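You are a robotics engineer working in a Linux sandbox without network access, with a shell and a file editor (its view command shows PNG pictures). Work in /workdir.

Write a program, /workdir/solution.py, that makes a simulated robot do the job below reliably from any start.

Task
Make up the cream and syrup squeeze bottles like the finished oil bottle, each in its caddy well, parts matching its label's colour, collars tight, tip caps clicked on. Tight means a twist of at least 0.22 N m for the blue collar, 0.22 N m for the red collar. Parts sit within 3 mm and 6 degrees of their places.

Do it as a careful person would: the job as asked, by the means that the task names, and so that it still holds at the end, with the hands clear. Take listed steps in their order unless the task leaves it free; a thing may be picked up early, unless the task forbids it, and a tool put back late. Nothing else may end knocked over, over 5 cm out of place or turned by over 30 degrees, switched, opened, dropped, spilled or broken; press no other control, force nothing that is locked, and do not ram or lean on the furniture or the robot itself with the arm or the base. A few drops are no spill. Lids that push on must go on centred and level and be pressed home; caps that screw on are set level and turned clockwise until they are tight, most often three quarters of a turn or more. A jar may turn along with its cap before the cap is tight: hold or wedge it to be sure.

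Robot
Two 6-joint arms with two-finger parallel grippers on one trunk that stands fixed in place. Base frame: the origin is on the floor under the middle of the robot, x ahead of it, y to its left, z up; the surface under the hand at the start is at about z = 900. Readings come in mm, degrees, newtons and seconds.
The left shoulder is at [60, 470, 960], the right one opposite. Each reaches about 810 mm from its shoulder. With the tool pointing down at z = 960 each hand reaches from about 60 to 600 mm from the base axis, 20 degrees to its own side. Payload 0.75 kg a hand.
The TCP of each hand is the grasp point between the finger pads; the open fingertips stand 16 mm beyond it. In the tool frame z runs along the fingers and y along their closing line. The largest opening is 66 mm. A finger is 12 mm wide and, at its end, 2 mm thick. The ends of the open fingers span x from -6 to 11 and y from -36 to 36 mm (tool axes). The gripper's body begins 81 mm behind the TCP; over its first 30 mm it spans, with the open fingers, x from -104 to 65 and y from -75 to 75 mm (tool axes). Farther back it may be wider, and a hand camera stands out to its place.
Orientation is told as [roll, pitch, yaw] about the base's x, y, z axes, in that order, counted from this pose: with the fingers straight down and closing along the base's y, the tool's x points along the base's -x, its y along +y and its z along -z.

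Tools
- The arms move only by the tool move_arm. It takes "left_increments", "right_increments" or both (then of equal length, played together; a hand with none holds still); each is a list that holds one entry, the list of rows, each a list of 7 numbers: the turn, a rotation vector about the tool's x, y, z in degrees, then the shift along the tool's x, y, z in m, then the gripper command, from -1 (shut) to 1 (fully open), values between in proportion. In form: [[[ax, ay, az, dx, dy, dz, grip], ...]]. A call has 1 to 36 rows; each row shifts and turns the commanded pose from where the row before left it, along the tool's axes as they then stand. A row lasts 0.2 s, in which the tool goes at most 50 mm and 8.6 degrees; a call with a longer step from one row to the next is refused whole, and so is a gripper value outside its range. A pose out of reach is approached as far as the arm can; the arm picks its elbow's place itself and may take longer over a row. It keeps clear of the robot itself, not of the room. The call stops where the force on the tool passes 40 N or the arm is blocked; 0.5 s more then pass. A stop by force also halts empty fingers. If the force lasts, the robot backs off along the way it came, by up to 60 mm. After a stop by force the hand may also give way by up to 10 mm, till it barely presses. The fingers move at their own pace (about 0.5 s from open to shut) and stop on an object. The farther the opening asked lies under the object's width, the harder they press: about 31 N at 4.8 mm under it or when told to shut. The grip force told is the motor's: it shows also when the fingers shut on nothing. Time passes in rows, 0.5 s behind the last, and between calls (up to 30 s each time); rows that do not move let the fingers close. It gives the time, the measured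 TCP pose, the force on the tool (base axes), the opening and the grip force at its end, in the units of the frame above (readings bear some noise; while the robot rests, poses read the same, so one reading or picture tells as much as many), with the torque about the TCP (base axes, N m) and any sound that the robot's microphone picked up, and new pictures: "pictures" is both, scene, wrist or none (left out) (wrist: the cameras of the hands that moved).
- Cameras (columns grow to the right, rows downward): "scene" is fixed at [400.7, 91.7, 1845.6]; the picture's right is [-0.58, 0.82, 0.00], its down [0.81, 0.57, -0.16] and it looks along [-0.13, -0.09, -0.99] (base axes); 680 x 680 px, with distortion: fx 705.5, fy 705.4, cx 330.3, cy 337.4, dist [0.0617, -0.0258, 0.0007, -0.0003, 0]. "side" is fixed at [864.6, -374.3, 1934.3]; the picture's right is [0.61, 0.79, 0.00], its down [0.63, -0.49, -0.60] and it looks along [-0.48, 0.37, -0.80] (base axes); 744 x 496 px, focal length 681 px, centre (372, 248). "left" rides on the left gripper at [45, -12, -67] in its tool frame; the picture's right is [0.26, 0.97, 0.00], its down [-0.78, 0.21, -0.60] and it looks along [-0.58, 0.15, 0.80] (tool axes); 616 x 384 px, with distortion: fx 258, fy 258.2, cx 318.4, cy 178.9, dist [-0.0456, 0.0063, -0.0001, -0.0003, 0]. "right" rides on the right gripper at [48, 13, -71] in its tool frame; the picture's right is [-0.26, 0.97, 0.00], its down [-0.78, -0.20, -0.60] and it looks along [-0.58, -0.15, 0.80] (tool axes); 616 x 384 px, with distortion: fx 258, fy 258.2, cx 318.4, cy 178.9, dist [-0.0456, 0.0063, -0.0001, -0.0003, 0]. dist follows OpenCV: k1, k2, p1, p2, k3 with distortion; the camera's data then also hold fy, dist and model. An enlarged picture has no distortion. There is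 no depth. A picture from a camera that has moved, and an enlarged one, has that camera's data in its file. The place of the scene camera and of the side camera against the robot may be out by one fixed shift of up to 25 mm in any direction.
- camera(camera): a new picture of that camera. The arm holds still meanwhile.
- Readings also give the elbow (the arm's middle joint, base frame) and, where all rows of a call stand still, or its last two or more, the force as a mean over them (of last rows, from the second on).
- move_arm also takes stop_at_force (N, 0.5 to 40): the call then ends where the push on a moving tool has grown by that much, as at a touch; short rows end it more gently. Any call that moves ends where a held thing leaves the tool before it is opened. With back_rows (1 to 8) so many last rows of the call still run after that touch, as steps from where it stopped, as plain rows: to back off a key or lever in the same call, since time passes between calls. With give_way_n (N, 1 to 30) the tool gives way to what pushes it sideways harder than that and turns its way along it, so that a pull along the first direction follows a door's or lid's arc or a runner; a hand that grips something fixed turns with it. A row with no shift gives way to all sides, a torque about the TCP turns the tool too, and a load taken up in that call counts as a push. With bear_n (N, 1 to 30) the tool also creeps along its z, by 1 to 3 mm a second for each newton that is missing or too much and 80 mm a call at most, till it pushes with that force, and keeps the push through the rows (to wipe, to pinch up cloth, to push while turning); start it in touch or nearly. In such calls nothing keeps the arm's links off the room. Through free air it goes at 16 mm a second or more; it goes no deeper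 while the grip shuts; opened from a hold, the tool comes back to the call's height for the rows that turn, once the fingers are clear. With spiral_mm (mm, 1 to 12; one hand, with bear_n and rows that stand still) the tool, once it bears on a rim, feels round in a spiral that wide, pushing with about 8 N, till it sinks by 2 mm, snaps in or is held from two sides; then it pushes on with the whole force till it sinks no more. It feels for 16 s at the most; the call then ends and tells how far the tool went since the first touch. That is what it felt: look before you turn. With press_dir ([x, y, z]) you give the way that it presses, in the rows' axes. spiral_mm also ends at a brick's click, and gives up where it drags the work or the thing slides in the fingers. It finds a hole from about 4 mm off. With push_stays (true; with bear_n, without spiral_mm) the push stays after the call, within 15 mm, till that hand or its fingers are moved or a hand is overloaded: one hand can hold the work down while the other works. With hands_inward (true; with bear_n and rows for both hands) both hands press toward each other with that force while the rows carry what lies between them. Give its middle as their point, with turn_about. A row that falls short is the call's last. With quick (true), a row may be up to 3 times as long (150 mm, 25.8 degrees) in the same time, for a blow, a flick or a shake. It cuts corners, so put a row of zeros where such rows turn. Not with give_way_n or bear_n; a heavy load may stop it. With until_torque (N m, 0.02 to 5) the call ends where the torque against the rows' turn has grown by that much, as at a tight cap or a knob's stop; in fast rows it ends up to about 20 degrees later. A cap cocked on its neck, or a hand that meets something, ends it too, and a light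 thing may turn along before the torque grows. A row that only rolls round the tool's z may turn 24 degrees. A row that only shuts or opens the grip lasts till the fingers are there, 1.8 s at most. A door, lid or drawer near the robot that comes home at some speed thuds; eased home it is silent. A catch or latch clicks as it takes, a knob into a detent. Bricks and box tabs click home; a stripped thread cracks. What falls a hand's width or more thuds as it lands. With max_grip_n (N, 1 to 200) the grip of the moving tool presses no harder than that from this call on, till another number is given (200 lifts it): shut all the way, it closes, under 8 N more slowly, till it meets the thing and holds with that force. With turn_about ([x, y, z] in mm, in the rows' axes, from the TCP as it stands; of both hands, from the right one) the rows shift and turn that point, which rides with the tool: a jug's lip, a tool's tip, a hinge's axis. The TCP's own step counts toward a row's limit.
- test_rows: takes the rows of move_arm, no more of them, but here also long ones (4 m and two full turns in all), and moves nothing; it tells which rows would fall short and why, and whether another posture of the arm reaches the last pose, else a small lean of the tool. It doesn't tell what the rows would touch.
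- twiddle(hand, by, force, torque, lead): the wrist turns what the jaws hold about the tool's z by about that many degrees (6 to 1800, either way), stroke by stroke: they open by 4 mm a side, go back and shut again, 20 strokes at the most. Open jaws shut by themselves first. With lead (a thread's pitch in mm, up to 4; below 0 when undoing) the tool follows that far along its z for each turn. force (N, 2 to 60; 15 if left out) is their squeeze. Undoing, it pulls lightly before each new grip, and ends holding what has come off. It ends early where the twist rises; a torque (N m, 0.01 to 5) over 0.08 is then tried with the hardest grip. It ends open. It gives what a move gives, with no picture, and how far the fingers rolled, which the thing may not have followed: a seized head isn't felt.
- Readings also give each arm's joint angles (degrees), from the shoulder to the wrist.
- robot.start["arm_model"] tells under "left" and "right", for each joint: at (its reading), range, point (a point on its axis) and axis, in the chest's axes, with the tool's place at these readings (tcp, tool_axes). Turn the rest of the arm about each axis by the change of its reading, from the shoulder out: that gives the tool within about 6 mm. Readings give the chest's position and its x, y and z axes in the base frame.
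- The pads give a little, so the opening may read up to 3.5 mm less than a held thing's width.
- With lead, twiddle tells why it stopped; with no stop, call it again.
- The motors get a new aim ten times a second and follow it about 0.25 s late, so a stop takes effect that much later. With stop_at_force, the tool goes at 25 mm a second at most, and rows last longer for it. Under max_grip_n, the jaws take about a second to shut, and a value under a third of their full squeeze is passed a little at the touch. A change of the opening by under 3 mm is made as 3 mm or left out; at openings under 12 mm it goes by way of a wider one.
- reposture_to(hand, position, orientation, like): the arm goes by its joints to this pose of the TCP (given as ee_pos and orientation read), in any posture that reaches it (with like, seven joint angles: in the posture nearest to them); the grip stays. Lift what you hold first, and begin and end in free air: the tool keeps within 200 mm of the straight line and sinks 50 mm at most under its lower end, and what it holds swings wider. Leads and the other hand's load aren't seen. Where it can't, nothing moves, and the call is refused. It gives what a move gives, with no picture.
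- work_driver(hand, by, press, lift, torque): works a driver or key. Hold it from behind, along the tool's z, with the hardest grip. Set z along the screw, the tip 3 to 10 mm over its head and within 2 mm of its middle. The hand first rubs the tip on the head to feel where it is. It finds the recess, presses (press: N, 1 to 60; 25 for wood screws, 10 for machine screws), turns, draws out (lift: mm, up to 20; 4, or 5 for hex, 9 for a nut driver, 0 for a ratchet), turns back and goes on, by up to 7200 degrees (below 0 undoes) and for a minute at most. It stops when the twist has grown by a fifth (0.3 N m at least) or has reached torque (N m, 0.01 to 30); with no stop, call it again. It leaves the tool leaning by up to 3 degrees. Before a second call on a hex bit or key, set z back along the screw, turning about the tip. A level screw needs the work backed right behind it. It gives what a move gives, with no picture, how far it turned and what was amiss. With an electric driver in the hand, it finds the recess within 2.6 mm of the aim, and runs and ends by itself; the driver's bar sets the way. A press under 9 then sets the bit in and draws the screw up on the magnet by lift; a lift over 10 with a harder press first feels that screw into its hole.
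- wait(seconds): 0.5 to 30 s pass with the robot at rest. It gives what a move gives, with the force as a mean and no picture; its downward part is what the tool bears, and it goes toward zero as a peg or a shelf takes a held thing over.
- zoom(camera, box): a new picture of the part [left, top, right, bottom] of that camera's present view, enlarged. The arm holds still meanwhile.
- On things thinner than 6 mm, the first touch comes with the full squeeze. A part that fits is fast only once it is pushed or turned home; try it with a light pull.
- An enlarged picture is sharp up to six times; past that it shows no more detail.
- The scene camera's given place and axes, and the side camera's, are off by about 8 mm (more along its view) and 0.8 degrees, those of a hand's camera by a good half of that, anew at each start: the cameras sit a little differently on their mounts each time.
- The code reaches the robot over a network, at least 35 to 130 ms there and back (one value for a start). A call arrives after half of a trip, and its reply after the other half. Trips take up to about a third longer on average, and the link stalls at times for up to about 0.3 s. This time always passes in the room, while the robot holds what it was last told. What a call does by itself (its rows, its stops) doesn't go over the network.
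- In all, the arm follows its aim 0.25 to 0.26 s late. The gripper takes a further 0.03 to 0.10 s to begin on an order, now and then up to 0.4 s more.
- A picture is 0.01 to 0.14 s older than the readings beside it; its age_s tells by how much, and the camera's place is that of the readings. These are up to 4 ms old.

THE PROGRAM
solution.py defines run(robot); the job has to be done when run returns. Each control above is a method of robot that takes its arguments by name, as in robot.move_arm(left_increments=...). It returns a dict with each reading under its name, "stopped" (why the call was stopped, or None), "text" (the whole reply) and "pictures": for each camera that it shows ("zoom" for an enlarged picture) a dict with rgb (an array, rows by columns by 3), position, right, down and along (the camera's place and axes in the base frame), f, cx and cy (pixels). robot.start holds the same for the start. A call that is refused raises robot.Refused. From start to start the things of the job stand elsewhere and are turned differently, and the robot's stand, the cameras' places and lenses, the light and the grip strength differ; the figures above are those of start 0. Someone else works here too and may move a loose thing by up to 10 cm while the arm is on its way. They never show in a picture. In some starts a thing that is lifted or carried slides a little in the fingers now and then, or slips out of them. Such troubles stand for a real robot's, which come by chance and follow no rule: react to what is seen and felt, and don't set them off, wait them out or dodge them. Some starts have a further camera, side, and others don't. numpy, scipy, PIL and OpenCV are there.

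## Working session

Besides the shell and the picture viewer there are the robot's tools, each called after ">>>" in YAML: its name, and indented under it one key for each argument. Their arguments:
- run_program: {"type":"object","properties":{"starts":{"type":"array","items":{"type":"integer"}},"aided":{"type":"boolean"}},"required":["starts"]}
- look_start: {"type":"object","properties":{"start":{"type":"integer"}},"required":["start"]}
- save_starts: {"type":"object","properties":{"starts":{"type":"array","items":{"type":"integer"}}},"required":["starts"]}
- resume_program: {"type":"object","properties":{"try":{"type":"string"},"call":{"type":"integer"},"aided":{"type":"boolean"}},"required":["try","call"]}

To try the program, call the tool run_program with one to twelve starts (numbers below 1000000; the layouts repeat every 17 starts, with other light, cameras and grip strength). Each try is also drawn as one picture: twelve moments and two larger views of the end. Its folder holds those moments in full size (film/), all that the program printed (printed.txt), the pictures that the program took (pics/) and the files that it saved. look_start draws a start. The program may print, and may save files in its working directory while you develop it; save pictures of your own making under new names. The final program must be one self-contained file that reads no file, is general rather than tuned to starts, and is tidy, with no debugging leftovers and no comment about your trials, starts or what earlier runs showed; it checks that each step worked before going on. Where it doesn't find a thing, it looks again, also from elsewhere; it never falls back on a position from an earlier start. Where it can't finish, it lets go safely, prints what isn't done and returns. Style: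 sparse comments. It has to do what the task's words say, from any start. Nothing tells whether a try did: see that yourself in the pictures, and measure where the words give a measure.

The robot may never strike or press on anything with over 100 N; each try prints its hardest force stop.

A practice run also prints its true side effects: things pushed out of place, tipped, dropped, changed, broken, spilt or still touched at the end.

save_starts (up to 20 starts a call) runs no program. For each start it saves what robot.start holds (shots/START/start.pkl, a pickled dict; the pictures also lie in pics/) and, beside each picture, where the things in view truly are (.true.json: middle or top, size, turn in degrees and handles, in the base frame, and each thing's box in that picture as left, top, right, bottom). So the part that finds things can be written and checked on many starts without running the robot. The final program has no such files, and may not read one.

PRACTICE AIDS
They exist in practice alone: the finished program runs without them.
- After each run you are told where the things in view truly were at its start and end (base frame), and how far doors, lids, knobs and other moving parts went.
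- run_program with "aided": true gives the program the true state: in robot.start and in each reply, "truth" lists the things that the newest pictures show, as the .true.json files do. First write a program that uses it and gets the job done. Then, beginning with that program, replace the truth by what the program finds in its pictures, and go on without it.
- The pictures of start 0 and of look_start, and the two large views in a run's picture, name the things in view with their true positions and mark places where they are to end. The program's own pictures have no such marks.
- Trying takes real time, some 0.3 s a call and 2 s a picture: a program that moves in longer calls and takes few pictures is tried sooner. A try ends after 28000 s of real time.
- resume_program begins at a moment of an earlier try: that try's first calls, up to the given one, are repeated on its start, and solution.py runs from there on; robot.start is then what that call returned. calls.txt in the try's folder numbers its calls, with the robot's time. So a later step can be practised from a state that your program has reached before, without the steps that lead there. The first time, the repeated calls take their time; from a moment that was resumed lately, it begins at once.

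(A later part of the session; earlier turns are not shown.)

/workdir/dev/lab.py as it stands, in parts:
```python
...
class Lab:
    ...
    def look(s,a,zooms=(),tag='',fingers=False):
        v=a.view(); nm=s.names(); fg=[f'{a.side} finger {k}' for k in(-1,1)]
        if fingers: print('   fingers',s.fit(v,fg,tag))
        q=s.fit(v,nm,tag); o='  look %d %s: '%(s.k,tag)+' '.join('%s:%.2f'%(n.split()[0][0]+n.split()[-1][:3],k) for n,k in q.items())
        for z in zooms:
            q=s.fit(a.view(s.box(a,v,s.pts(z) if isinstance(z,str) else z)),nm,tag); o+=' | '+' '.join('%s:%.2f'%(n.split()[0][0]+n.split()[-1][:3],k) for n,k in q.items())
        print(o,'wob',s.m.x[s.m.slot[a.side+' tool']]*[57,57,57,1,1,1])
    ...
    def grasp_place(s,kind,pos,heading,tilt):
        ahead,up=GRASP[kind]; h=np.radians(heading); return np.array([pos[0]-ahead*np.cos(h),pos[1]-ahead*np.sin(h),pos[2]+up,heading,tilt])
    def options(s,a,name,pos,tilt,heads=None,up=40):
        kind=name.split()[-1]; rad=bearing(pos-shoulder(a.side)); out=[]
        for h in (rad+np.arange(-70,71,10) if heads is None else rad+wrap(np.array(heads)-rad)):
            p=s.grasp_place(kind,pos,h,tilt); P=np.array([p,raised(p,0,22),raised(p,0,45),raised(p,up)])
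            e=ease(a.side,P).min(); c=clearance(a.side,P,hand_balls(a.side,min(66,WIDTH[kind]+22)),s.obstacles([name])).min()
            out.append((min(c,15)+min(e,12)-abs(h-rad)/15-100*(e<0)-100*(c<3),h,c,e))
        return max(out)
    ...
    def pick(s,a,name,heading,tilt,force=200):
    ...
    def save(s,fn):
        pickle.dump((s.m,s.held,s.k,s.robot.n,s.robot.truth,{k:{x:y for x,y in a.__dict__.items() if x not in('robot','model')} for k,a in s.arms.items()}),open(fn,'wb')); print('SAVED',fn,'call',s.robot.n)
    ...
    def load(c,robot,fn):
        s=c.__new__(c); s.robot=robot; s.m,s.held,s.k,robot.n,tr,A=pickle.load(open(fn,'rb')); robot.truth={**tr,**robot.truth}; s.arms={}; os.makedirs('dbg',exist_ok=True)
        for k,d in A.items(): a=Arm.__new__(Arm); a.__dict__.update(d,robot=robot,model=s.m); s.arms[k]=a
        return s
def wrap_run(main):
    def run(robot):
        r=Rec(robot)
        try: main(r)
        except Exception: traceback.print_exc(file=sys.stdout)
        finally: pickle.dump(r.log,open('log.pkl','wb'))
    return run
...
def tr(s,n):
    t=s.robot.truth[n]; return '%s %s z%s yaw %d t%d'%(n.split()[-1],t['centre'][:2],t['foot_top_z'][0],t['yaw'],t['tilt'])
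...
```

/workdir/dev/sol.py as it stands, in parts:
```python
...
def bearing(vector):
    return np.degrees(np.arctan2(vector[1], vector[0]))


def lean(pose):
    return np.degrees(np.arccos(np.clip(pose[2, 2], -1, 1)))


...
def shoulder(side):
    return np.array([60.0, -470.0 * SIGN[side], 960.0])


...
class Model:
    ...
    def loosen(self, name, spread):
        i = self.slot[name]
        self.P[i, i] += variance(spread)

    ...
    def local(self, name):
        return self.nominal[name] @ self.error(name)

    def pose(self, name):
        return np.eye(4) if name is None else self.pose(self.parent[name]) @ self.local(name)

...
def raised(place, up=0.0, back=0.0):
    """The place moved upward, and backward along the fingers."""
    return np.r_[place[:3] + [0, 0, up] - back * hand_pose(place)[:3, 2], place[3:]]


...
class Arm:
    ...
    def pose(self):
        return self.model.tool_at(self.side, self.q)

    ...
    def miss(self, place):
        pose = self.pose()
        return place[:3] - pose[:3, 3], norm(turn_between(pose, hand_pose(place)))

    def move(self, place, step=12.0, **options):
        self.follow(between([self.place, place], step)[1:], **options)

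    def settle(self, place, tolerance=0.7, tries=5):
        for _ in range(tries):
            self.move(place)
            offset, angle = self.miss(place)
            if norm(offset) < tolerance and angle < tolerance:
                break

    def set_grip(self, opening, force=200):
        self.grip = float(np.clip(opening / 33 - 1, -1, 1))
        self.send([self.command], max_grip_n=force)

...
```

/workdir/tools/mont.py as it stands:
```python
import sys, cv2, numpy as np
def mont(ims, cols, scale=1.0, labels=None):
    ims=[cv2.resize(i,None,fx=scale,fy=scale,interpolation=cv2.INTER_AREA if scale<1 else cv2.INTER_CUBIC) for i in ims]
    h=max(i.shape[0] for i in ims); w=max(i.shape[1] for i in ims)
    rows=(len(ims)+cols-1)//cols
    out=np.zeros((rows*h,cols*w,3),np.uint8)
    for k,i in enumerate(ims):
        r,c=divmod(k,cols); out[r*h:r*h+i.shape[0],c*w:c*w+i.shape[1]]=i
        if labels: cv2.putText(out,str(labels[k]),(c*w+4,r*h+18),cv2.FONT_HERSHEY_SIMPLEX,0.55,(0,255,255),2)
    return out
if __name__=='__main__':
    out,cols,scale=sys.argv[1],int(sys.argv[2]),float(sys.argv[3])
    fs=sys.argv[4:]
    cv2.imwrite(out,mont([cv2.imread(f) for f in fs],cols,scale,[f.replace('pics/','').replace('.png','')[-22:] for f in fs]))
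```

>>> resume_program:
  try: "008_start0"
  call: 122
  aided: true

```text
start 0: the program ran to its end; ended at 307 s after 124 calls; force stops 0; side effects: cream collar is still touched; picture: runs/009_start0/film.png
truly, at the start (base frame, mm): stone caddy middle [427.0, 89.0, 918.0], turned -88.0 degrees; cream squeeze bottle middle [511.0, 235.0, 962.0], turned -95.0 degrees; blue nozzle middle [326.0, 41.0, 925.0], turned -17.0 degrees; syrup squeeze bottle middle [525.0, 105.0, 962.0], turned 109.0 degrees; red nozzle middle [312.0, -114.0, 925.0], turned 118.0 degrees; blue collar middle [383.0, 305.0, 908.0], turned -10.0 degrees; blue tip cap middle [427.0, -110.0, 909.0], turned 159.0 degrees; red collar middle [330.0, -53.0, 908.0], turned -76.0 degrees; red tip cap middle [319.0, 187.0, 909.0], turned -82.0 degrees; finished oil bottle middle [465.0, 342.0, 985.0], turned -96.0 degrees; top baking cabinet drawer middle [477.0, -170.0, 779.0], slid to 0.0 (shut 0.0, open 475.0); mug middle [660.0, 140.0, 947.0], turned 110.0 degrees
truly, at the end (base frame, mm): stone caddy middle [407.0, 95.0, 918.0], turned -120.0 degrees; cream squeeze bottle middle [431.0, 137.0, 970.0], turned -120.0 degrees; blue nozzle middle [431.0, 136.0, 1048.0], turned -37.0 degrees; syrup squeeze bottle middle [525.0, 105.0, 962.0], turned 109.0 degrees; red nozzle middle [312.0, -114.0, 925.0], turned 118.0 degrees; blue collar middle [431.0, 137.0, 1029.0], turned -41.0 degrees; blue tip cap middle [427.0, -110.0, 909.0], turned 159.0 degrees; red collar middle [330.0, -53.0, 908.0], turned -76.0 degrees; red tip cap middle [319.0, 187.0, 909.0], turned -82.0 degrees; finished oil bottle middle [465.0, 342.0, 985.0], turned -96.0 degrees; mug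 middle [660.0, 140.0, 947.0], turned 110.0 degrees; tongs middle [686.0, 30.0, 915.0], turned 0.0 degrees; steel vanilla cup middle [615.0, 482.0, 953.0], turned -90.0 degrees; top baking cabinet drawer middle [477.0, -170.0, 779.0], slid to 0.0 (shut 0.0, open 475.0); dial middle [825.0, 255.0, 948.0], turned to 0.0 degrees (shut 0.0, open 355.0); kitchen timer middle [825.0, 255.0, 917.0], turned -90.0 degrees
truly, parts that move: top baking cabinet drawer slides from 0 (shut) to 475 (open) mm: 0 at the start, 0 to 0 on the way, 0 at the end; second baking cabinet drawer slides from 0 (shut) to 475 (open) mm: 0 at the start, 0 to 0 on the way, 0 at the end; dial turns from 0 (shut) to 355 (open) degrees: 0 at the start, 0 to 0 on the way, 0 at the end
AVED k7.pkl call 219
8 30 miss [ 0.1   0.03 -0.86] 0.8 F [  8.8 -10.2   3.3] T [0.31 0.14 0.28] collar [425.0, 137.0] z1021.0 yaw 3 t0 | caddy [427.0, 89.0] z900.0 yaw -88 t0
8 15 miss [ 0.3  -0.79 -0.88] 2.1 F [ 6.7 -8.7  3.7] T [0.45 0.11 0.74] collar [425.0, 138.0] z1021.0 yaw -9 t0 | caddy [426.0, 89.0] z900.0 yaw -89 t0
8 0 miss [-0.27 -1.38 -1.01] 2.0 F [ 7.1 -8.4  2.2] T [0.25 0.18 0.5 ] collar [425.0, 139.0] z1021.0 yaw -17 t0 | caddy [421.0, 91.0] z900.0 yaw -95 t0
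8 -15 miss [ 0.65 -1.86 -0.91] 1.0 F [-10.8   6.4  -2. ] T [ 0.08 -0.3   0.5 ] collar [426.0, 138.0] z1021.0 yaw -17 t0 | caddy [421.0, 91.0] z900.0 yaw -95 t0
8 -30 miss [-2.08 -4.73 -0.95] 2.4 F [-9.7  8.5 -1.5] T [-0.04 -0.21  0.62] collar [430.0, 138.0] z1021.0 yaw -19 t0 | caddy [423.0, 91.0] z900.0 yaw -97 t0
8 -45 miss [-4.15 -5.7  -2.03] 1.6 F [-9.9  7.6  0.1] T [ 0.04 -0.27  0.53] collar [431.0, 133.0] z1021.0 yaw -19 t3 | caddy [424.0, 90.0] z900.0 yaw -98 t0
  look 56 : ccad:0.11 bbot:0.17 bnoz:0.88 rbot:0.84 bcol:0.65 goil:0.85 | bbot:0.24 bnoz:0.84 rbot:0.67 bcol:0.64 wob [ 0.01 -0.06 -0.03  0.19 -0.05 -0.35]
   rel [ -0.7    0.83 113.14] lean 0.2 collar [430.0, 138.0] z1021.0 yaw -17 t0 bottle [430.0, 138.0] z908.0 yaw -98 t0
SAVED k8.pkl call 231
9 30 miss [ 0.12 -1.07 -0.24] 1.7 F [  9.5 -12.1   2.3] T [0.23 0.15 0.63] collar [430.0, 138.0] z1021.0 yaw -24 t0 | caddy [420.0, 91.0] z900.0 yaw -102 t0
9 15 miss [ 1.14 -0.76  0.21] 1.9 F [  8.3 -11.2   3. ] T [0.25 0.08 0.65] collar [428.0, 138.0] z1021.0 yaw -35 t0 | caddy [409.0, 93.0] z900.0 yaw -113 t0
9 0 miss [ 2.54 -2.09  0.43] 1.6 F [ 5.1 -7.9  2. ] T [0.27 0.25 0.45] collar [428.0, 138.0] z1021.0 yaw -40 t0 | caddy [405.0, 95.0] z900.0 yaw -117 t0
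9 -15 miss [ 1.61 -2.71  0.42] 1.5 F [-10.8   5.6   0. ] T [-0.15 -0.12  0.44] collar [429.0, 137.0] z1021.0 yaw -41 t1 | caddy [406.0, 95.0] z900.0 yaw -118 t0
9 -30 miss [ 0.61 -4.65  0.83] 1.3 F [-10.2   6.5  -0.7] T [ 0.06 -0.16  0.4 ] collar [430.0, 137.0] z1021.0 yaw -42 t1 | caddy [406.0, 95.0] z900.0 yaw -119 t0
9 -45 miss [-1.5  -7.29  0.24] 1.8 F [-11.1   7.1   0.3] T [ 0.08 -0.27  0.52] collar [432.0, 135.0] z1021.0 yaw -42 t1 | caddy [407.0, 95.0] z900.0 yaw -119 t0
  look 58 : ccad:0.06 bbot:0.19 bnoz:0.93 rbot:0.75 bcol:0.63 goil:0.89 | bbot:0.30 bnoz:0.81 rbot:0.52 bcol:0.64 wob [ 0.03  0.   -0.    0.02  0.03 -0.1 ]
   rel [ -0.67   0.76 113.18] lean 0.2 collar [431.0, 138.0] z1021.0 yaw -41 t0 bottle [431.0, 138.0] z908.0 yaw -120 t0
SAVED k9.pkl call 244
```

```bash
cd /workdir; cut -c1-200 runs/009_start0/printed.txt | grep -v look
```

```text
0 30 miss [-0.8   0.26 -0.85] 0.5 F [ 0.8 -1.5 -6.1] T [-0.02 -0.07  0.02] collar [426.0, 137.0] z1027.0 yaw -2 t0 | caddy [427.0, 89.0] z900.0 yaw -88 t0
0 15 miss [ 0.13  0.39 -0.77] 0.4 F [ 7.8 -9.7  2. ] T [0.17 0.13 0.04] collar [425.0, 137.0] z1027.0 yaw -16 t0 | caddy [427.0, 89.0] z900.0 yaw -88 t0
0 0 miss [-0.16 -0.53 -0.81] 0.5 F [ 9.3 -9.2  1.6] T [0.17 0.21 0.07] collar [425.0, 138.0] z1027.0 yaw -31 t0 | caddy [427.0, 89.0] z900.0 yaw -88 t0
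0 -15 miss [-0.27 -0.28 -0.52] 0.4 F [-9.7  4.7 -4.3] T [-0.07 -0.21  0.13] collar [426.0, 138.0] z1026.0 yaw -46 t0 | caddy [427.0, 89.0] z900.0 yaw -88 t0
0 -30 miss [-0.03 -0.5  -0.5 ] 0.2 F [-9.1  4.4 -3.9] T [-0.05 -0.26  0.12] collar [425.0, 138.0] z1026.0 yaw -61 t1 | caddy [427.0, 89.0] z900.0 yaw -88 t0
0 -45 miss [-0.03 -0.26 -0.57] 0.3 F [-9.6  3.6 -4.8] T [-0.1  -0.22  0.15] collar [426.0, 138.0] z1026.0 yaw -76 t1 | caddy [427.0, 89.0] z900.0 yaw -88 t0
   rel [  0.42  -0.09 118.4 ] lean 0.1 collar [425.0, 137.0] z1026.0 yaw -76 t0 bottle [425.0, 137.0] z908.0 yaw -90 t0
SAVED k0.pkl call 132
1 30 miss [ 0.42 -1.29 -1.72] 0.4 F [ 7.1 -7.3  3.1] T [0.33 0.04 0.08] collar [426.0, 138.0] z1026.0 yaw -90 t1 | caddy [427.0, 89.0] z900.0 yaw -88 t0
1 15 miss [ 0.7  -1.63 -1.46] 0.5 F [  8.5 -10.2   3.7] T [0.21 0.03 0.07] collar [425.0, 138.0] z1026.0 yaw -105 t1 | caddy [427.0, 89.0] z900.0 yaw -88 t0
1 0 miss [ 0.28 -1.43 -1.48] 0.4 F [ 9.8 -8.5  1.8] T [0.2  0.03 0.01] collar [426.0, 138.0] z1026.0 yaw -120 t1 | caddy [427.0, 89.0] z900.0 yaw -88 t0
1 -15 miss [ 0.3  -0.38 -1.06] 0.3 F [-7.2  5.1  0. ] T [ 0.05 -0.31  0.12] collar [426.0, 137.0] z1026.0 yaw -135 t0 | caddy [427.0, 89.0] z900.0 yaw -88 t0
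1 -30 miss [-0.03 -0.8  -1.  ] 0.7 F [-6.4  3.4  1. ] T [ 0.   -0.33  0.17] collar [426.0, 137.0] z1026.0 yaw -150 t0 | caddy [427.0, 89.0] z900.0 yaw -88 t0
1 -45 miss [ 0.04 -0.41 -1.1 ] 0.7 F [-9.   3.3  0.6] T [-0.01 -0.35  0.19] collar [426.0, 137.0] z1025.0 yaw -165 t0 | caddy [427.0, 89.0] z900.0 yaw -88 t0
   rel [  0.34  -0.15 117.6 ] lean 0.2 collar [425.0, 137.0] z1026.0 yaw -165 t0 bottle [425.0, 137.0] z908.0 yaw -90 t0
SAVED k1.pkl call 145
2 -45 miss [ 0.06 -0.52 -0.63] 0.7 F [-9.1  3.4 -1.4] T [-0.05 -0.23  0.16] collar [426.0, 137.0] z1025.0 yaw 106 t0 | caddy [427.0, 89.0] z900.0 yaw -88 t0
   rel [ -0.37  -0.23 116.9 ] lean 0.2 collar [425.0, 137.0] z1025.0 yaw 106 t0 bottle [425.0, 137.0] z908.0 yaw -90 t0
SAVED k2.pkl call 158
3 -45 miss [-0.77  0.77 -1.16] 0.4 F [-10.    5.1  -3.6] T [-0.03 -0.16  0.13] collar [426.0, 137.0] z1024.0 yaw 16 t0 | caddy [427.0, 89.0] z900.0 yaw -88 t0
   rel [  0.14  -0.16 116.08] lean 0.1 collar [425.0, 137.0] z1024.0 yaw 16 t0 bottle [425.0, 137.0] z908.0 yaw -90 t0
SAVED k3.pkl call 170
4 30 miss [ 0.32 -0.72  0.08] 0.5 F [ 7.8 -8.   2.4] T [0.31 0.08 0.12] collar [426.0, 137.0] z1024.0 yaw 1 t0 | caddy [427.0, 89.0] z900.0 yaw -88 t0
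4 15 miss [ 0.09 -0.78  0.14] 0.3 F [ 8.3 -9.5  2. ] T [0.25 0.02 0.1 ] collar [426.0, 137.0] z1024.0 yaw -14 t0 | caddy [427.0, 89.0] z900.0 yaw -88 t0
4 0 miss [ 0.02 -0.34  0.24] 0.1 F [ 7.6 -8.   1.7] T [0.25 0.18 0.04] collar [426.0, 137.0] z1024.0 yaw -29 t0 | caddy [427.0, 89.0] z900.0 yaw -88 t0
4 -15 miss [ 0.08 -0.62  0.42] 0.1 F [-7.3  4.9 -0.3] T [-0.14 -0.36  0.11] collar [426.0, 137.0] z1023.0 yaw -44 t0 | caddy [427.0, 89.0] z900.0 yaw -88 t0
4 -30 miss [-0.23 -0.6   0.39] 0.3 F [-9.1  4.3 -0.5] T [-0.02 -0.27  0.14] collar [426.0, 137.0] z1023.0 yaw -59 t1 | caddy [427.0, 89.0] z900.0 yaw -88 t0
4 -45 miss [-0.25 -0.21  0.35] 0.2 F [-8.6  3.8  0.1] T [-0.06 -0.33  0.15] collar [426.0, 137.0] z1023.0 yaw -74 t0 | caddy [427.0, 89.0] z900.0 yaw -88 t0
   rel [  0.29  -0.2  115.47] lean 0.0 collar [425.0, 137.0] z1023.0 yaw -73 t0 bottle [425.0, 137.0] z908.0 yaw -90 t0
SAVED k4.pkl call 183
5 30 miss [ 0.17 -0.18 -1.22] 0.4 F [ 6.5 -9.3  3.1] T [0.22 0.07 0.1 ] collar [426.0, 137.0] z1023.0 yaw -88 t0 | caddy [427.0, 89.0] z900.0 yaw -88 t0
5 15 miss [ 0.11 -0.23 -1.15] 0.4 F [ 7.7 -9.2  1.9] T [0.23 0.13 0.15] collar [426.0, 137.0] z1023.0 yaw -103 t0 | caddy [427.0, 89.0] z900.0 yaw -88 t0
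5 0 miss [ 0.11 -0.1  -1.25] 0.4 F [ 8.7 -8.9  0.8] T [ 0.04 -0.09  0.06] collar [425.0, 137.0] z1023.0 yaw -118 t0 | caddy [427.0, 89.0] z900.0 yaw -88 t0
5 -15 miss [ 0.36  0.06 -0.93] 0.5 F [-8.5  3.9 -1.3] T [-0.15 -0.16  0.08] collar [425.0, 137.0] z1023.0 yaw -133 t0 | caddy [427.0, 89.0] z900.0 yaw -88 t0
5 -30 miss [ 0.47 -0.32 -1.12] 0.4 F [-8.2  3.8 -3.6] T [-0.08 -0.32  0.12] collar [425.0, 137.0] z1023.0 yaw -148 t0 | caddy [427.0, 89.0] z900.0 yaw -88 t0
5 -45 miss [ 0.87 -0.04 -0.96] 0.5 F [-7.7  3.2 -1.4] T [-0.12 -0.23  0.13] collar [425.0, 137.0] z1023.0 yaw -163 t0 | caddy [427.0, 89.0] z900.0 yaw -88 t0
   rel [ -0.46  -0.08 114.66] lean 0.1 collar [425.0, 137.0] z1023.0 yaw -163 t0 bottle [425.0, 137.0] z908.0 yaw -91 t0
SAVED k5.pkl call 195
6 30 miss [-0.46 -1.1  -1.79] 0.4 F [ 5.6 -8.4  3.9] T [0.45 0.18 0.12] collar [425.0, 138.0] z1022.0 yaw -178 t0 | caddy [427.0, 89.0] z900.0 yaw -88 t0
6 15 miss [-0.66 -0.63 -1.74] 0.4 F [ 7.2 -7.3  4.1] T [0.44 0.13 0.09] collar [425.0, 137.0] z1022.0 yaw 167 t0 | caddy [427.0, 89.0] z900.0 yaw -88 t0
6 0 miss [-0.24 -0.52 -1.6 ] 0.5 F [ 8.4 -7.3  3.1] T [ 0.36  0.05 -0.03] collar [426.0, 138.0] z1022.0 yaw 152 t0 | caddy [427.0, 89.0] z900.0 yaw -88 t0
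6 -15 miss [-0.5  -0.61 -1.73] 0.6 F [-8.1  4.8 -1. ] T [ 0.02 -0.33  0.08] collar [426.0, 138.0] z1022.0 yaw 137 t1 | caddy [427.0, 89.0] z900.0 yaw -88 t0
6 -30 miss [-0.5  -0.17 -1.38] 0.6 F [-8.4  4.5 -1.5] T [-0.02 -0.36  0.13] collar [426.0, 138.0] z1022.0 yaw 122 t0 | caddy [427.0, 89.0] z900.0 yaw -88 t0
6 -45 miss [-0.27  0.32 -1.64] 0.6 F [-8.9  4.7 -1. ] T [ 0.03 -0.39  0.16] collar [426.0, 137.0] z1022.0 yaw 107 t0 | caddy [427.0, 89.0] z900.0 yaw -88 t0
   rel [  0.16  -0.13 113.86] lean 0.2 collar [425.0, 137.0] z1022.0 yaw 107 t0 bottle [425.0, 137.0] z908.0 yaw -90 t0
SAVED k6.pkl call 207
7 30 miss [ 0.51 -0.51 -1.82] 0.5 F [ 5.9 -7.4  3.5] T [0.5  0.19 0.12] collar [426.0, 137.0] z1022.0 yaw 92 t0 | caddy [427.0, 89.0] z900.0 yaw -88 t0
7 15 miss [ 0.15 -0.57 -1.76] 0.5 F [ 6.1 -7.4  4.1] T [0.45 0.1  0.09] collar [426.0, 137.0] z1021.0 yaw 77 t0 | caddy [427.0, 89.0] z900.0 yaw -88 t0
7 0 miss [ 0.19 -0.42 -1.72] 0.6 F [ 5.9 -5.9  0.9] T [ 0.16 -0.13  0.06] collar [426.0, 137.0] z1021.0 yaw 62 t0 | caddy [427.0, 89.0] z900.0 yaw -88 t0
7 -15 miss [-0.36 -0.09 -1.75] 0.5 F [-9.6  6.6 -0.2] T [ 0.04 -0.14  0.13] collar [426.0, 137.0] z1021.0 yaw 47 t0 | caddy [427.0, 89.0] z900.0 yaw -88 t0
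7 -30 miss [-0.31 -0.23 -1.55] 0.7 F [-8.2  5.1  1.3] T [-0.07 -0.29  0.12] collar [426.0, 137.0] z1021.0 yaw 32 t0 | caddy [427.0, 89.0] z900.0 yaw -88 t0
7 -45 miss [-0.3  -0.26 -1.66] 0.8 F [-10.8   5.2   0. ] T [ 0.   -0.15  0.1 ] collar [426.0, 137.0] z1021.0 yaw 18 t0 | caddy [427.0, 89.0] z900.0 yaw -88 t0
   rel [  0.35  -0.29 113.21] lean 0.1 collar [425.0, 137.0] z1021.0 yaw 18 t0 bottle [425.0, 137.0] z908.0 yaw -90 t0
SAVED k7.pkl call 219
8 30 miss [ 0.1   0.03 -0.86] 0.8 F [  8.8 -10.2   3.3] T [0.31 0.14 0.28] collar [425.0, 137.0] z1021.0 yaw 3 t0 | caddy [427.0, 89.0] z900.0 yaw -88 t0
8 15 miss [ 0.3  -0.79 -0.88] 2.1 F [ 6.7 -8.7  3.7] T [0.45 0.11 0.74] collar [425.0, 138.0] z1021.0 yaw -9 t0 | caddy [426.0, 89.0] z900.0 yaw -89 t0
8 0 miss [-0.27 -1.38 -1.01] 2.0 F [ 7.1 -8.4  2.2] T [0.25 0.18 0.5 ] collar [425.0, 139.0] z1021.0 yaw -17 t0 | caddy [421.0, 91.0] z900.0 yaw -95 t0
8 -15 miss [ 0.65 -1.86 -0.91] 1.0 F [-10.8   6.4  -2. ] T [ 0.08 -0.3   0.5 ] collar [426.0, 138.0] z1021.0 yaw -17 t0 | caddy [421.0, 91.0] z900.0 yaw -95 t0
8 -30 miss [-2.08 -4.73 -0.95] 2.4 F [-9.7  8.5 -1.5] T [-0.04 -0.21  0.62] collar [430.0, 138.0] z1021.0 yaw -19 t0 | caddy [423.0, 91.0] z900.0 yaw -97 t0
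8 -45 miss [-4.15 -5.7  -2.03] 1.6 F [-9.9  7.6  0.1] T [ 0.04 -0.27  0.53] collar [431.0, 133.0] z1021.0 yaw -19 t3 | caddy [424.0, 90.0] z900.0 yaw -98 t0
   rel [ -0.7    0.83 113.14] lean 0.2 collar [430.0, 138.0] z1021.0 yaw -17 t0 bottle [430.0, 138.0] z908.0 yaw -98 t0
SAVED k8.pkl call 231
9 30 miss [ 0.12 -1.07 -0.24] 1.7 F [  9.5 -12.1   2.3] T [0.23 0.15 0.63] collar [430.0, 138.0] z1021.0 yaw -24 t0 | caddy [420.0, 91.0] z900.0 yaw -102 t0
9 15 miss [ 1.14 -0.76  0.21] 1.9 F [  8.3 -11.2   3. ] T [0.25 0.08 0.65] collar [428.0, 138.0] z1021.0 yaw -35 t0 | caddy [409.0, 93.0] z900.0 yaw -113 t0
9 0 miss [ 2.54 -2.09  0.43] 1.6 F [ 5.1 -7.9  2. ] T [0.27 0.25 0.45] collar [428.0, 138.0] z1021.0 yaw -40 t0 | caddy [405.0, 95.0] z900.0 yaw -117 t0
9 -15 miss [ 1.61 -2.71  0.42] 1.5 F [-10.8   5.6   0. ] T [-0.15 -0.12  0.44] collar [429.0, 137.0] z1021.0 yaw -41 t1 | caddy [406.0, 95.0] z900.0 yaw -118 t0
9 -30 miss [ 0.61 -4.65  0.83] 1.3 F [-10.2   6.5  -0.7] T [ 0.06 -0.16  0.4 ] collar [430.0, 137.0] z1021.0 yaw -42 t1 | caddy [406.0, 95.0] z900.0 yaw -119 t0
9 -45 miss [-1.5  -7.29  0.24] 1.8 F [-11.1   7.1   0.3] T [ 0.08 -0.27  0.52] collar [432.0, 135.0] z1021.0 yaw -42 t1 | caddy [407.0, 95.0] z900.0 yaw -119 t0
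   rel [ -0.67   0.76 113.18] lean 0.2 collar [431.0, 138.0] z1021.0 yaw -41 t0 bottle [431.0, 138.0] z908.0 yaw -120 t0
SAVED k9.pkl call 244
```

```bash
cd /workdir; cat > solution.py <<'E'
import sys; sys.path.insert(0,'/workdir/dev')
from lab import *
def main(robot):
    L=Lab.load(robot,'/workdir/runs/009_start0/k6.pkl'); m=L.m; a=L.arms['left']; B='blue bottle'; n='blue collar'
    rad=bearing(m.pose(B)[:3,3]-shoulder('left')); t=30
    for k,hs in enumerate([(-20,),np.arange(42,-20,-3)]):
        C=m.pose(n)[:3,3].copy(); a.settle(L.grasp_place('collar',C,rad+45,t),1,2); a.set_grip(0)
        for h in hs:
            a.move(L.grasp_place('collar',C-[0,0,1.0],rad+h,t),learn=False,pictures='wrist'); o,g=a.miss(a.place); r=a.reply
            print(k,h,'miss',o,'%.1f'%g,'F',np.array(r['left_ft_force']),'T',np.array(r['left_wrist_torque']),L.tr(n)[-16:],'|',L.tr(B)[-10:],L.tr('caddy'))
            if robot.truth['caddy']['yaw']<-91: break
        a.set_grip(50); m.loosen(n,(.3,.3,0,.3,.3,1)); m.loosen('caddy',(0,0,4*k+.3,4*k+.3,4*k+.3,0)); m.loosen(B,(.2,.2,1,.3,.3,0))
        a.move(L.grasp_place('collar',C,rad+45,t)); L.look(a,[n]); print('   rel',m.local(n)[:3,3],'lean %.1f'%lean(m.local(n)),L.tr(n),L.tr(B))
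    a.move(raised(a.place,30,40)); L.save('s8.pkl')
    n='red cap'; o1=L.options(a,n,m.pose(n)[:3,3],t); print(o1)
    L.pick(a,n,o1[1],t); L.save('s9.pkl')
    L.place(a,B,151.8,rad,18,(19,17,15),(11,8,6,4,2,0,-2,-4,-6,-8,-10,-12)); L.release(a,B,151.8); L.save('s10.pkl')
run=wrap_run(main)
E
```

```text
(no output)
```

>>> resume_program:
  try: "009_start0"
  call: 207
  aided: true

```text
start 0: the program ran to its end; ended at 331 s after 75 calls; force stops 0; side effects: none; picture: runs/010_start0/film.png
truly, at the start (base frame, mm): stone caddy middle [427.0, 89.0, 918.0], turned -88.0 degrees; cream squeeze bottle middle [511.0, 235.0, 962.0], turned -95.0 degrees; blue nozzle middle [326.0, 41.0, 925.0], turned -17.0 degrees; syrup squeeze bottle middle [525.0, 105.0, 962.0], turned 109.0 degrees; red nozzle middle [312.0, -114.0, 925.0], turned 118.0 degrees; blue collar middle [383.0, 305.0, 908.0], turned -10.0 degrees; blue tip cap middle [427.0, -110.0, 909.0], turned 159.0 degrees; red collar middle [330.0, -53.0, 908.0], turned -76.0 degrees; red tip cap middle [319.0, 187.0, 909.0], turned -82.0 degrees; finished oil bottle middle [465.0, 342.0, 985.0], turned -96.0 degrees; top baking cabinet drawer middle [477.0, -170.0, 779.0], slid to 0.0 (shut 0.0, open 475.0); mug middle [660.0, 140.0, 947.0], turned 110.0 degrees
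truly, at the end (base frame, mm): stone caddy middle [427.0, 89.0, 918.0], turned -89.0 degrees; cream squeeze bottle middle [426.0, 137.0, 970.0], turned -90.0 degrees; blue nozzle middle [426.0, 137.0, 1048.0], turned -2.0 degrees; syrup squeeze bottle middle [525.0, 105.0, 962.0], turned 109.0 degrees; red nozzle middle [312.0, -114.0, 925.0], turned 118.0 degrees; blue collar middle [426.0, 137.0, 1029.0], turned -4.0 degrees; blue tip cap middle [427.0, -110.0, 909.0], turned 159.0 degrees; red collar middle [330.0, -53.0, 908.0], turned -76.0 degrees; red tip cap middle [426.0, 137.0, 1069.0], turned -77.0 degrees; finished oil bottle middle [465.0, 342.0, 985.0], turned -96.0 degrees; mug middle [660.0, 140.0, 947.0], turned 110.0 degrees; tongs middle [686.0, 30.0, 915.0], turned 0.0 degrees; steel vanilla cup middle [615.0, 482.0, 953.0], turned -90.0 degrees
truly, parts that move: top baking cabinet drawer slides from 0 (shut) to 475 (open) mm: 0 at the start, 0 to 0 on the way, 0 at the end; dial turns from 0 (shut) to 355 (open) degrees: 0 at the start, 0 to 0 on the way, 0 at the end
[ 3.8 -3.1  0.1] lead [ 0.01 -1.32  0.03 -0.13 -0.35  0.02] [1 0 1 0 0 1]
  look 64 near red cap: ccad:1.00 bbot:0.90 bnoz:0.88 rbot:0.73 bcol:0.96 bcap:1.00 rcap:0.99 | bnoz:1.00 rbot:0.99 rcap:0.79 wob [-0.03  0.02 -0.02  0.05 -0.2   0.14]
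    red cap est [ 426.84  136.56 1075.06] yaw -76.4 lean 0.2 | true [428.0, 136.0, 1084.0] [1074.0, 1093.0] -77.0 1
   z11 miss [-1.42  1.03 -1.58] 0.36 w 13.8 F [ 8.2 -7.8  4.6] lead [ 0.01 -1.32  0.03 -0.19 -0.35 -0.11] [1 0 1 1 0 0]
   z8 miss [-1.21  0.85 -2.  ] 0.34 w 13.8 F [ 7.5 -6.2  3.8] lead [ 0.01 -1.32  0.03 -0.13 -0.35 -0.11] [1 0 1 0 0 0]
   z6 miss [-1.07  0.67 -0.6 ] 0.28 w 13.8 F [ 9.2 -7.7  3.8] lead [ 0.01 -1.32  0.03 -0.13 -0.35 -0.11] [1 0 1 0 0 0]
   z4 miss [-1.06  0.79 -1.5 ] 0.28 w 13.8 F [ 8.5 -6.6  4.1] lead [ 0.01 -1.32  0.03 -0.13 -0.35 -0.11] [1 0 1 0 0 0]
   z2 miss [-1.22  0.82 -1.99] 0.29 w 13.8 F [ 7.9 -7.4  4.1] lead [ 0.01 -1.32  0.03 -0.13 -0.35 -0.11] [1 0 1 0 0 0]
   z0 miss [-0.81  0.55 -1.82] 0.25 w 13.8 F [ 8.8 -6.8  5.1] lead [ 0.01 -1.32  0.03 -0.13 -0.35 -0.11] [1 0 1 0 0 0]
   z-2 miss [-1.17  0.7  -3.79] 0.46 w 13.8 F [ 7.6 -6.9  5.6] lead [ 0.01 -1.32  0.03 -0.13 -0.35 -0.11] [1 0 1 0 0 0]
   z-4 miss [-0.93  0.55 -5.64] 0.77 w 13.8 F [ 7.4 -6.3  7.4] lead [ 0.01 -1.32  0.03 -0.13 -0.35  0.02] [1 0 1 0 0 1]
   z-6 miss [-1.19  1.33 -7.84] 1.17 w 13.8 F [ 1.2  0.1 11.2] lead [ 0.01  0.62  0.03 -0.13 -0.35  0.02] [1 1 1 0 0 1]
   z-8 miss [-1.94  2.01 -9.53] 1.46 w 13.8 F [ 1.  -0.1 12.7] lead [ 0.01  0.62  0.03 -0.13 -0.35  0.02] [1 1 1 0 0 1]
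   z-10 miss [ -2.39   2.19 -11.4 ] 1.86 w 13.8 F [ 4.1 -2.6 16.8] lead [ 0.01  0.62  0.03 -0.13 -0.35  0.02] [1 1 1 0 0 1]
   z-12 miss [ -2.66   2.14 -13.31] 2.06 w 13.8 F [ 3.2 -2.5 17.7] lead [ 0.01  0.62  0.03 -0.13 -0.35  0.02] [1 1 1 0 0 1]
  look 66 on red cap: ccad:1.00 bbot:0.42 bnoz:0.56 rbot:0.74 bcol:0.21 bcap:0.98 rcap:1.00 | bnoz:0.21 rbot:0.91 bcol:0.00 rcap:0.77 wob [ 0.08 -0.09  0.    0.54  0.18  0.1 ]
    red cap est [ 429.04  134.85 1060.38] yaw -76.8 lean 1.9 | true [429.0, 134.0, 1069.0] [1060.0, 1079.0] -77.0 1
   rel [  1.96   2.79 152.26] lean 2.2
  look 68 let go red cap: ccad:0.97 bbot:1.00 bnoz:0.55 rbot:0.70 bcol:0.98 bcap:0.98 rcap:0.83 | ccad:1.00 bnoz:1.00 rbot:0.91 bcol:1.00 rcap:0.85 wob [-0.03  0.01  0.01  0.2  -0.14  0.09]
    red cap est [ 425.37  137.63 1060.61] yaw -90.4 lean 0.8 | true [426.0, 137.0, 1069.0] [1060.0, 1078.0] -77.0 0
   rel [ -0.74  -0.86 152.48] lean 0.8
SAVED s10.pkl call 282
```

```bash
cd /workdir; cut -c1-180 runs/010_start0/printed.txt | head -42
```

```text
0 -20 miss [-0.59 -1.15 -1.01] 0.7 F [-9.   5.   0.6] T [-0.06 -0.28  0.12] 1021.0 yaw 42 t1 | yaw -90 t1 caddy [427.0, 89.0] z900.0 yaw -88 t0
  look 54 : ccad:0.95 bbot:0.92 bnoz:0.90 rbot:0.87 bcol:0.70 goil:0.93 | bbot:0.90 bnoz:0.78 rbot:0.64 bcol:0.67 wob [ 0.04  0.    0.   -0.12 -0.08  0.08]
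   rel [  0.19  -0.06 113.35] lean 0.1 collar [425.0, 137.0] z1021.0 yaw 42 t0 bottle [425.0, 137.0] z908.0 yaw -90 t0
1 42 miss [ 0.52 -0.04  0.34] 0.5 F [  7.8 -11.4   2.2] T [0.13 0.06 0.13] 1021.0 yaw 39 t0 | yaw -91 t0 caddy [427.0, 89.0] z900.0 yaw -88 t0
1 39 miss [ 0.45 -0.03  0.43] 0.5 F [  8.6 -11.8   1.1] T [ 0.11 -0.01  0.08] 1021.0 yaw 36 t0 | yaw -91 t0 caddy [427.0, 89.0] z900.0 yaw -88 t0
1 36 miss [ 0.83 -0.59  0.14] 0.6 F [  7.3 -10.8   2.5] T [0.2  0.06 0.12] 1021.0 yaw 33 t0 | yaw -90 t0 caddy [427.0, 89.0] z900.0 yaw -88 t0
1 33 miss [ 0.51 -0.2   0.34] 0.4 F [  8.6 -11.1   2.8] T [0.19 0.05 0.12] 1021.0 yaw 30 t0 | yaw -91 t0 caddy [427.0, 89.0] z900.0 yaw -88 t0
1 30 miss [ 0.55 -0.88  0.21] 0.5 F [  8.3 -11.3   1.9] T [0.21 0.06 0.1 ] 1021.0 yaw 27 t0 | yaw -90 t0 caddy [427.0, 89.0] z900.0 yaw -88 t0
1 27 miss [ 0.57 -0.28  0.3 ] 0.3 F [  7.8 -10.3   1.7] T [0.16 0.14 0.1 ] 1021.0 yaw 24 t0 | yaw -91 t0 caddy [427.0, 89.0] z900.0 yaw -88 t0
1 24 miss [ 0.38 -0.88  0.35] 0.5 F [  8.1 -10.3   2.3] T [0.24 0.09 0.12] 1021.0 yaw 21 t0 | yaw -90 t0 caddy [427.0, 89.0] z900.0 yaw -88 t0
1 21 miss [ 0.33 -0.3   0.44] 0.5 F [ 8.  -9.8  1.2] T [0.17 0.16 0.08] 1021.0 yaw 18 t0 | yaw -91 t0 caddy [427.0, 89.0] z900.0 yaw -88 t0
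1 18 miss [ 0.48 -0.94  0.35] 0.5 F [  9.7 -10.7   0.9] T [0.19 0.05 0.1 ] 1021.0 yaw 15 t0 | yaw -90 t0 caddy [427.0, 89.0] z900.0 yaw -88 t0
1 15 miss [ 0.37 -0.38  0.48] 0.4 F [  8.  -10.1   1.4] T [0.17 0.14 0.08] 1021.0 yaw 12 t0 | yaw -91 t0 caddy [427.0, 89.0] z900.0 yaw -88 t0
1 12 miss [ 0.54 -0.68  0.47] 0.6 F [ 7.7 -8.   1. ] T [0.18 0.2  0.1 ] 1021.0 yaw 10 t0 | yaw -91 t0 caddy [427.0, 89.0] z900.0 yaw -88 t0
1 9 miss [-0.26 -0.26  0.57] 0.4 F [ 5.6 -5.8 -0.9] T [0.34 0.22 0.11] z1021.0 yaw 6 t0 | yaw -91 t0 caddy [427.0, 89.0] z900.0 yaw -88 t0
1 6 miss [-0.11 -0.3   0.62] 0.7 F [ 8.  -8.2  1.9] T [0.23 0.17 0.2 ] z1021.0 yaw 4 t0 | yaw -91 t0 caddy [427.0, 89.0] z900.0 yaw -88 t0
1 3 miss [-0.21 -0.3   0.37] 0.7 F [ 2.7 -3.6 -5.8] T [ 0.32 -0.06  0.3 ] z1021.0 yaw 1 t0 | yaw -91 t0 caddy [427.0, 89.0] z900.0 yaw -88 t0
1 0 miss [-0.31 -0.26  0.36] 1.2 F [ 3.5 -5.2 -1.7] T [0.31 0.15 0.38] 1021.0 yaw -2 t0 | yaw -91 t0 caddy [427.0, 89.0] z900.0 yaw -88 t0
1 -3 miss [-0.   -0.88  0.48] 1.2 F [ 3.4 -4.  -3.3] T [-0.08 -0.23  0.45] 1021.0 yaw -2 t0 | yaw -91 t0 caddy [427.0, 89.0] z900.0 yaw -88 t0
1 -6 miss [ 0.13 -1.26  0.56] 1.5 F [-3.8  2.1  1.4] T [-0.01 -0.13  0.46] 1021.0 yaw -3 t0 | yaw -91 t0 caddy [427.0, 89.0] z900.0 yaw -88 t0
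1 -9 miss [ 0.06 -1.95  0.44] 1.6 F [-7.4  4.3  0.2] T [ 0.   -0.31  0.56] 1021.0 yaw -4 t0 | yaw -91 t0 caddy [427.0, 89.0] z900.0 yaw -88 t0
1 -12 miss [ 0.49 -2.6   0.53] 1.8 F [-9.7  6.4 -0.1] T [-0.1  -0.21  0.57] 1021.0 yaw -5 t0 | yaw -91 t0 caddy [427.0, 89.0] z900.0 yaw -88 t0
1 -15 miss [ 1.13 -3.12  0.4 ] 2.1 F [-10.    6.   -0.4] T [-0.16 -0.21  0.58] 1021.0 yaw -5 t0 | yaw -91 t0 caddy [427.0, 89.0] z900.0 yaw -88 t0
1 -18 miss [ 1.13 -3.52  0.36] 2.1 F [-11.5   7.4   0.7] T [-0.04 -0.17  0.6 ] 1021.0 yaw -6 t0 | yaw -91 t0 caddy [427.0, 89.0] z900.0 yaw -89 t0
  look 56 : ccad:1.00 bbot:0.93 bnoz:0.99 rbot:0.87 bcol:0.65 goil:0.85 | bbot:1.00 bnoz:0.89 rbot:0.62 bcol:0.68 wob [ 0.03  0.02 -0.03 -0.01  0.01 -0.01]
   rel [ -0.21  -0.13 113.03] lean 0.3 collar [426.0, 137.0] z1021.0 yaw -5 t0 bottle [426.0, 137.0] z908.0 yaw -91 t0
SAVED s8.pkl call 243
(np.float64(26.697891875124636), np.float64(-47.49243772541692), np.float64(49.45269182162861), np.float64(11.697891875124636))
  look 58 pre red cap: ccad:0.94 bbot:0.88 bnoz:0.82 bcol:0.93 rcap:1.00 goil:1.00 | rcap:1.00 wob [ 0.03 -0.04  0.15 -0.29  0.37  0.2 ]
    red cap est [319.9  187.42 900.  ] yaw -82.0 lean 0.0 | true [319.0, 187.0, 909.0] [900.0, 918.0] -82.0 0
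   b22 miss [ 2.01 -1.06  1.4 ] 0.47 w 36.5 F [-3.1  1.5  2.3] lead [-0.29  0.8   0.01 -0.25 -0.46 -0.18] [0 1 1 1 0 0]
   b8 miss [-1.96  1.39 -2.1 ] 0.80 w 36.5 F [-6.   4.9  0.6] lead [-0.21  0.85 -0.78 -0.46  0.07  0.26] [0 1 0 0 0 0]
   b3 miss [ 0.7  -0.58  0.24] 0.18 w 36.5 F [-0.1 -1.   4.8] lead [-0.03  0.97 -0.06 -0.46  0.07  0.05] [1 1 1 0 0 1]
   at miss [0.59 0.22 0.68] 0.27 w 36.5 F [-5.2  6.   0.4] lead [-0.27  0.88 -0.9   0.18  0.04 -0.79] [1 1 0 0 0 0]
   shut miss [0.89 1.72 0.56] 0.24 w 13.8 F [-5.5  5.6  0.8] lead [-0.27  0.88 -0.9   0.18  0.04 -0.79] [1 1 0 0 0 0]
  look 60 held red cap: ccad:0.85 bbot:0.96 rnoz:0.90 bcol:0.88 rcol:1.00 rcap:1.00 | ccad:0.77 rcap:0.79 wob [ 0.1   0.07  0.14 -0.04  0.29  0.09]
    in hand [ 0.22 -1.14  0.    0.12  0.02  0.44]
    red cap est [319.04 187.96 942.9 ] yaw -81.8 lean 1.2 | true [319.0, 187.0, 951.0] [942.0, 961.0] -82.0 0
SAVED s9.pkl call 255
  look 62 hover red cap: ccad:1.00 bbot:0.83 bnoz:0.83 rbot:0.71 bcol:0.97 bcap:1.00 rcap:0.98 | bnoz:1.00 rbot:0.98 rcap:0.78 wob [-0.    0.01 -0.06  0.03  0.    0.08]
    red cap est [ 427.13  136.55 1077.31] yaw -76.5 lean 0.2 | true [428.0, 136.0, 1086.0] [1077.0, 1095.0] -77.0 1
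    blue bottle est [426.07 137.71 908.13] yaw -90.4 lean 0.3 | true [426.0, 137.0, 970.0] [908.0, 1032.0] -91.0 0
```

```bash
cd /workdir; python3 - <<'E'
import pickle,glob
for run in ('007_start0','008_start0','009_start0','010_start0'):
    L=pickle.load(open(f'runs/{run}/log.pkl','rb')); keys=set(); 
    for i,(k,kw,r) in enumerate(L):
        keys|=set(r)
        odd=[l for l in r.get('text','').split('\n') if l and not l.startswith(('left_','right_','chest','time_s','left joints','right joints','truth'))]
        if odd and k=='move_arm' and 'pictures' not in kw: print(run,i,k,[o[:150] for o in odd])
print(keys)
for s in (0,3,12,16):
    L=pickle.load(open(f'runs/005_start{s}/log.pkl','rb')); print(s,[max(l['r'].get(side+'_gripper_force',0) for l in L) for side in('left','right')])
L=pickle.load(open('runs/010_start0/log.pkl','rb')); print([r.get('left_gripper_force') for k,kw,r in L if k=='move_arm'])
E
cd runs/010_start0;  python3 /workdir/tools/mont.py /workdir/view/a.png 2 1 dbg/063.png dbg/064.png dbg/065.png dbg/066.png dbg/067.png dbg/068.png
```

```text
{'left_joint angles', 'left_orientation', 'truth', 'right_ee_pos', 'stopped', 'right_elbow', 'right_orientation', "left joints allow a turn about the tool's z of", 'right_wrist_torque', 'text', '3.12 times; it has an f, cx and cy of its own', '3.17 times; it has an f, cx and cy of its own', '3.43 times; it has an f, cx and cy of its own', 'left_wrist_torque', 'chest position', 'right_mean force', 'left_elbow', 'right_joint angles', 'left_gripper_force', 'right_ft_force', 'time_s', 'left_ft_force', '3.47 times; it has an f, cx and cy of its own', 'left_ee_pos', 'left_grip_width', 'right_grip_width', '3.45 times; it has an f, cx and cy of its own', 'left_mean force', 'taken', 'right_gripper_force', 'chest axes'}
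0 [24.6, 24.5]
3 [17.7, 17.6]
12 [26.3, 25.8]
16 [22.5, 22.3]
[0.0, 31.0, 30.8, 0.1, 0.1, 0.0, 0.0, 30.6, 31.2, 31.0, 30.8, 31.0, 30.8, 30.8, 31.0, 30.8, 31.0, 31.5, 30.7, 31.1, 31.0, 31.2, 30.7, 31.4, 30.6, 30.9, 30.8, 31.8, 30.8, 0.1, 0.0, 0.0, 0.1, 0.0, 0.0, 0.1, 0.1, 0.0, 31.1, 30.9, 31.5, 30.8, 31.2, 31.3, 30.8, 31.4, 31.6, 30.8, 31.1, 31.3, 31.2, 31.3, 31.3, 31.2, 31.8, 31.2, 31.1, 0.0, 0.1]
```

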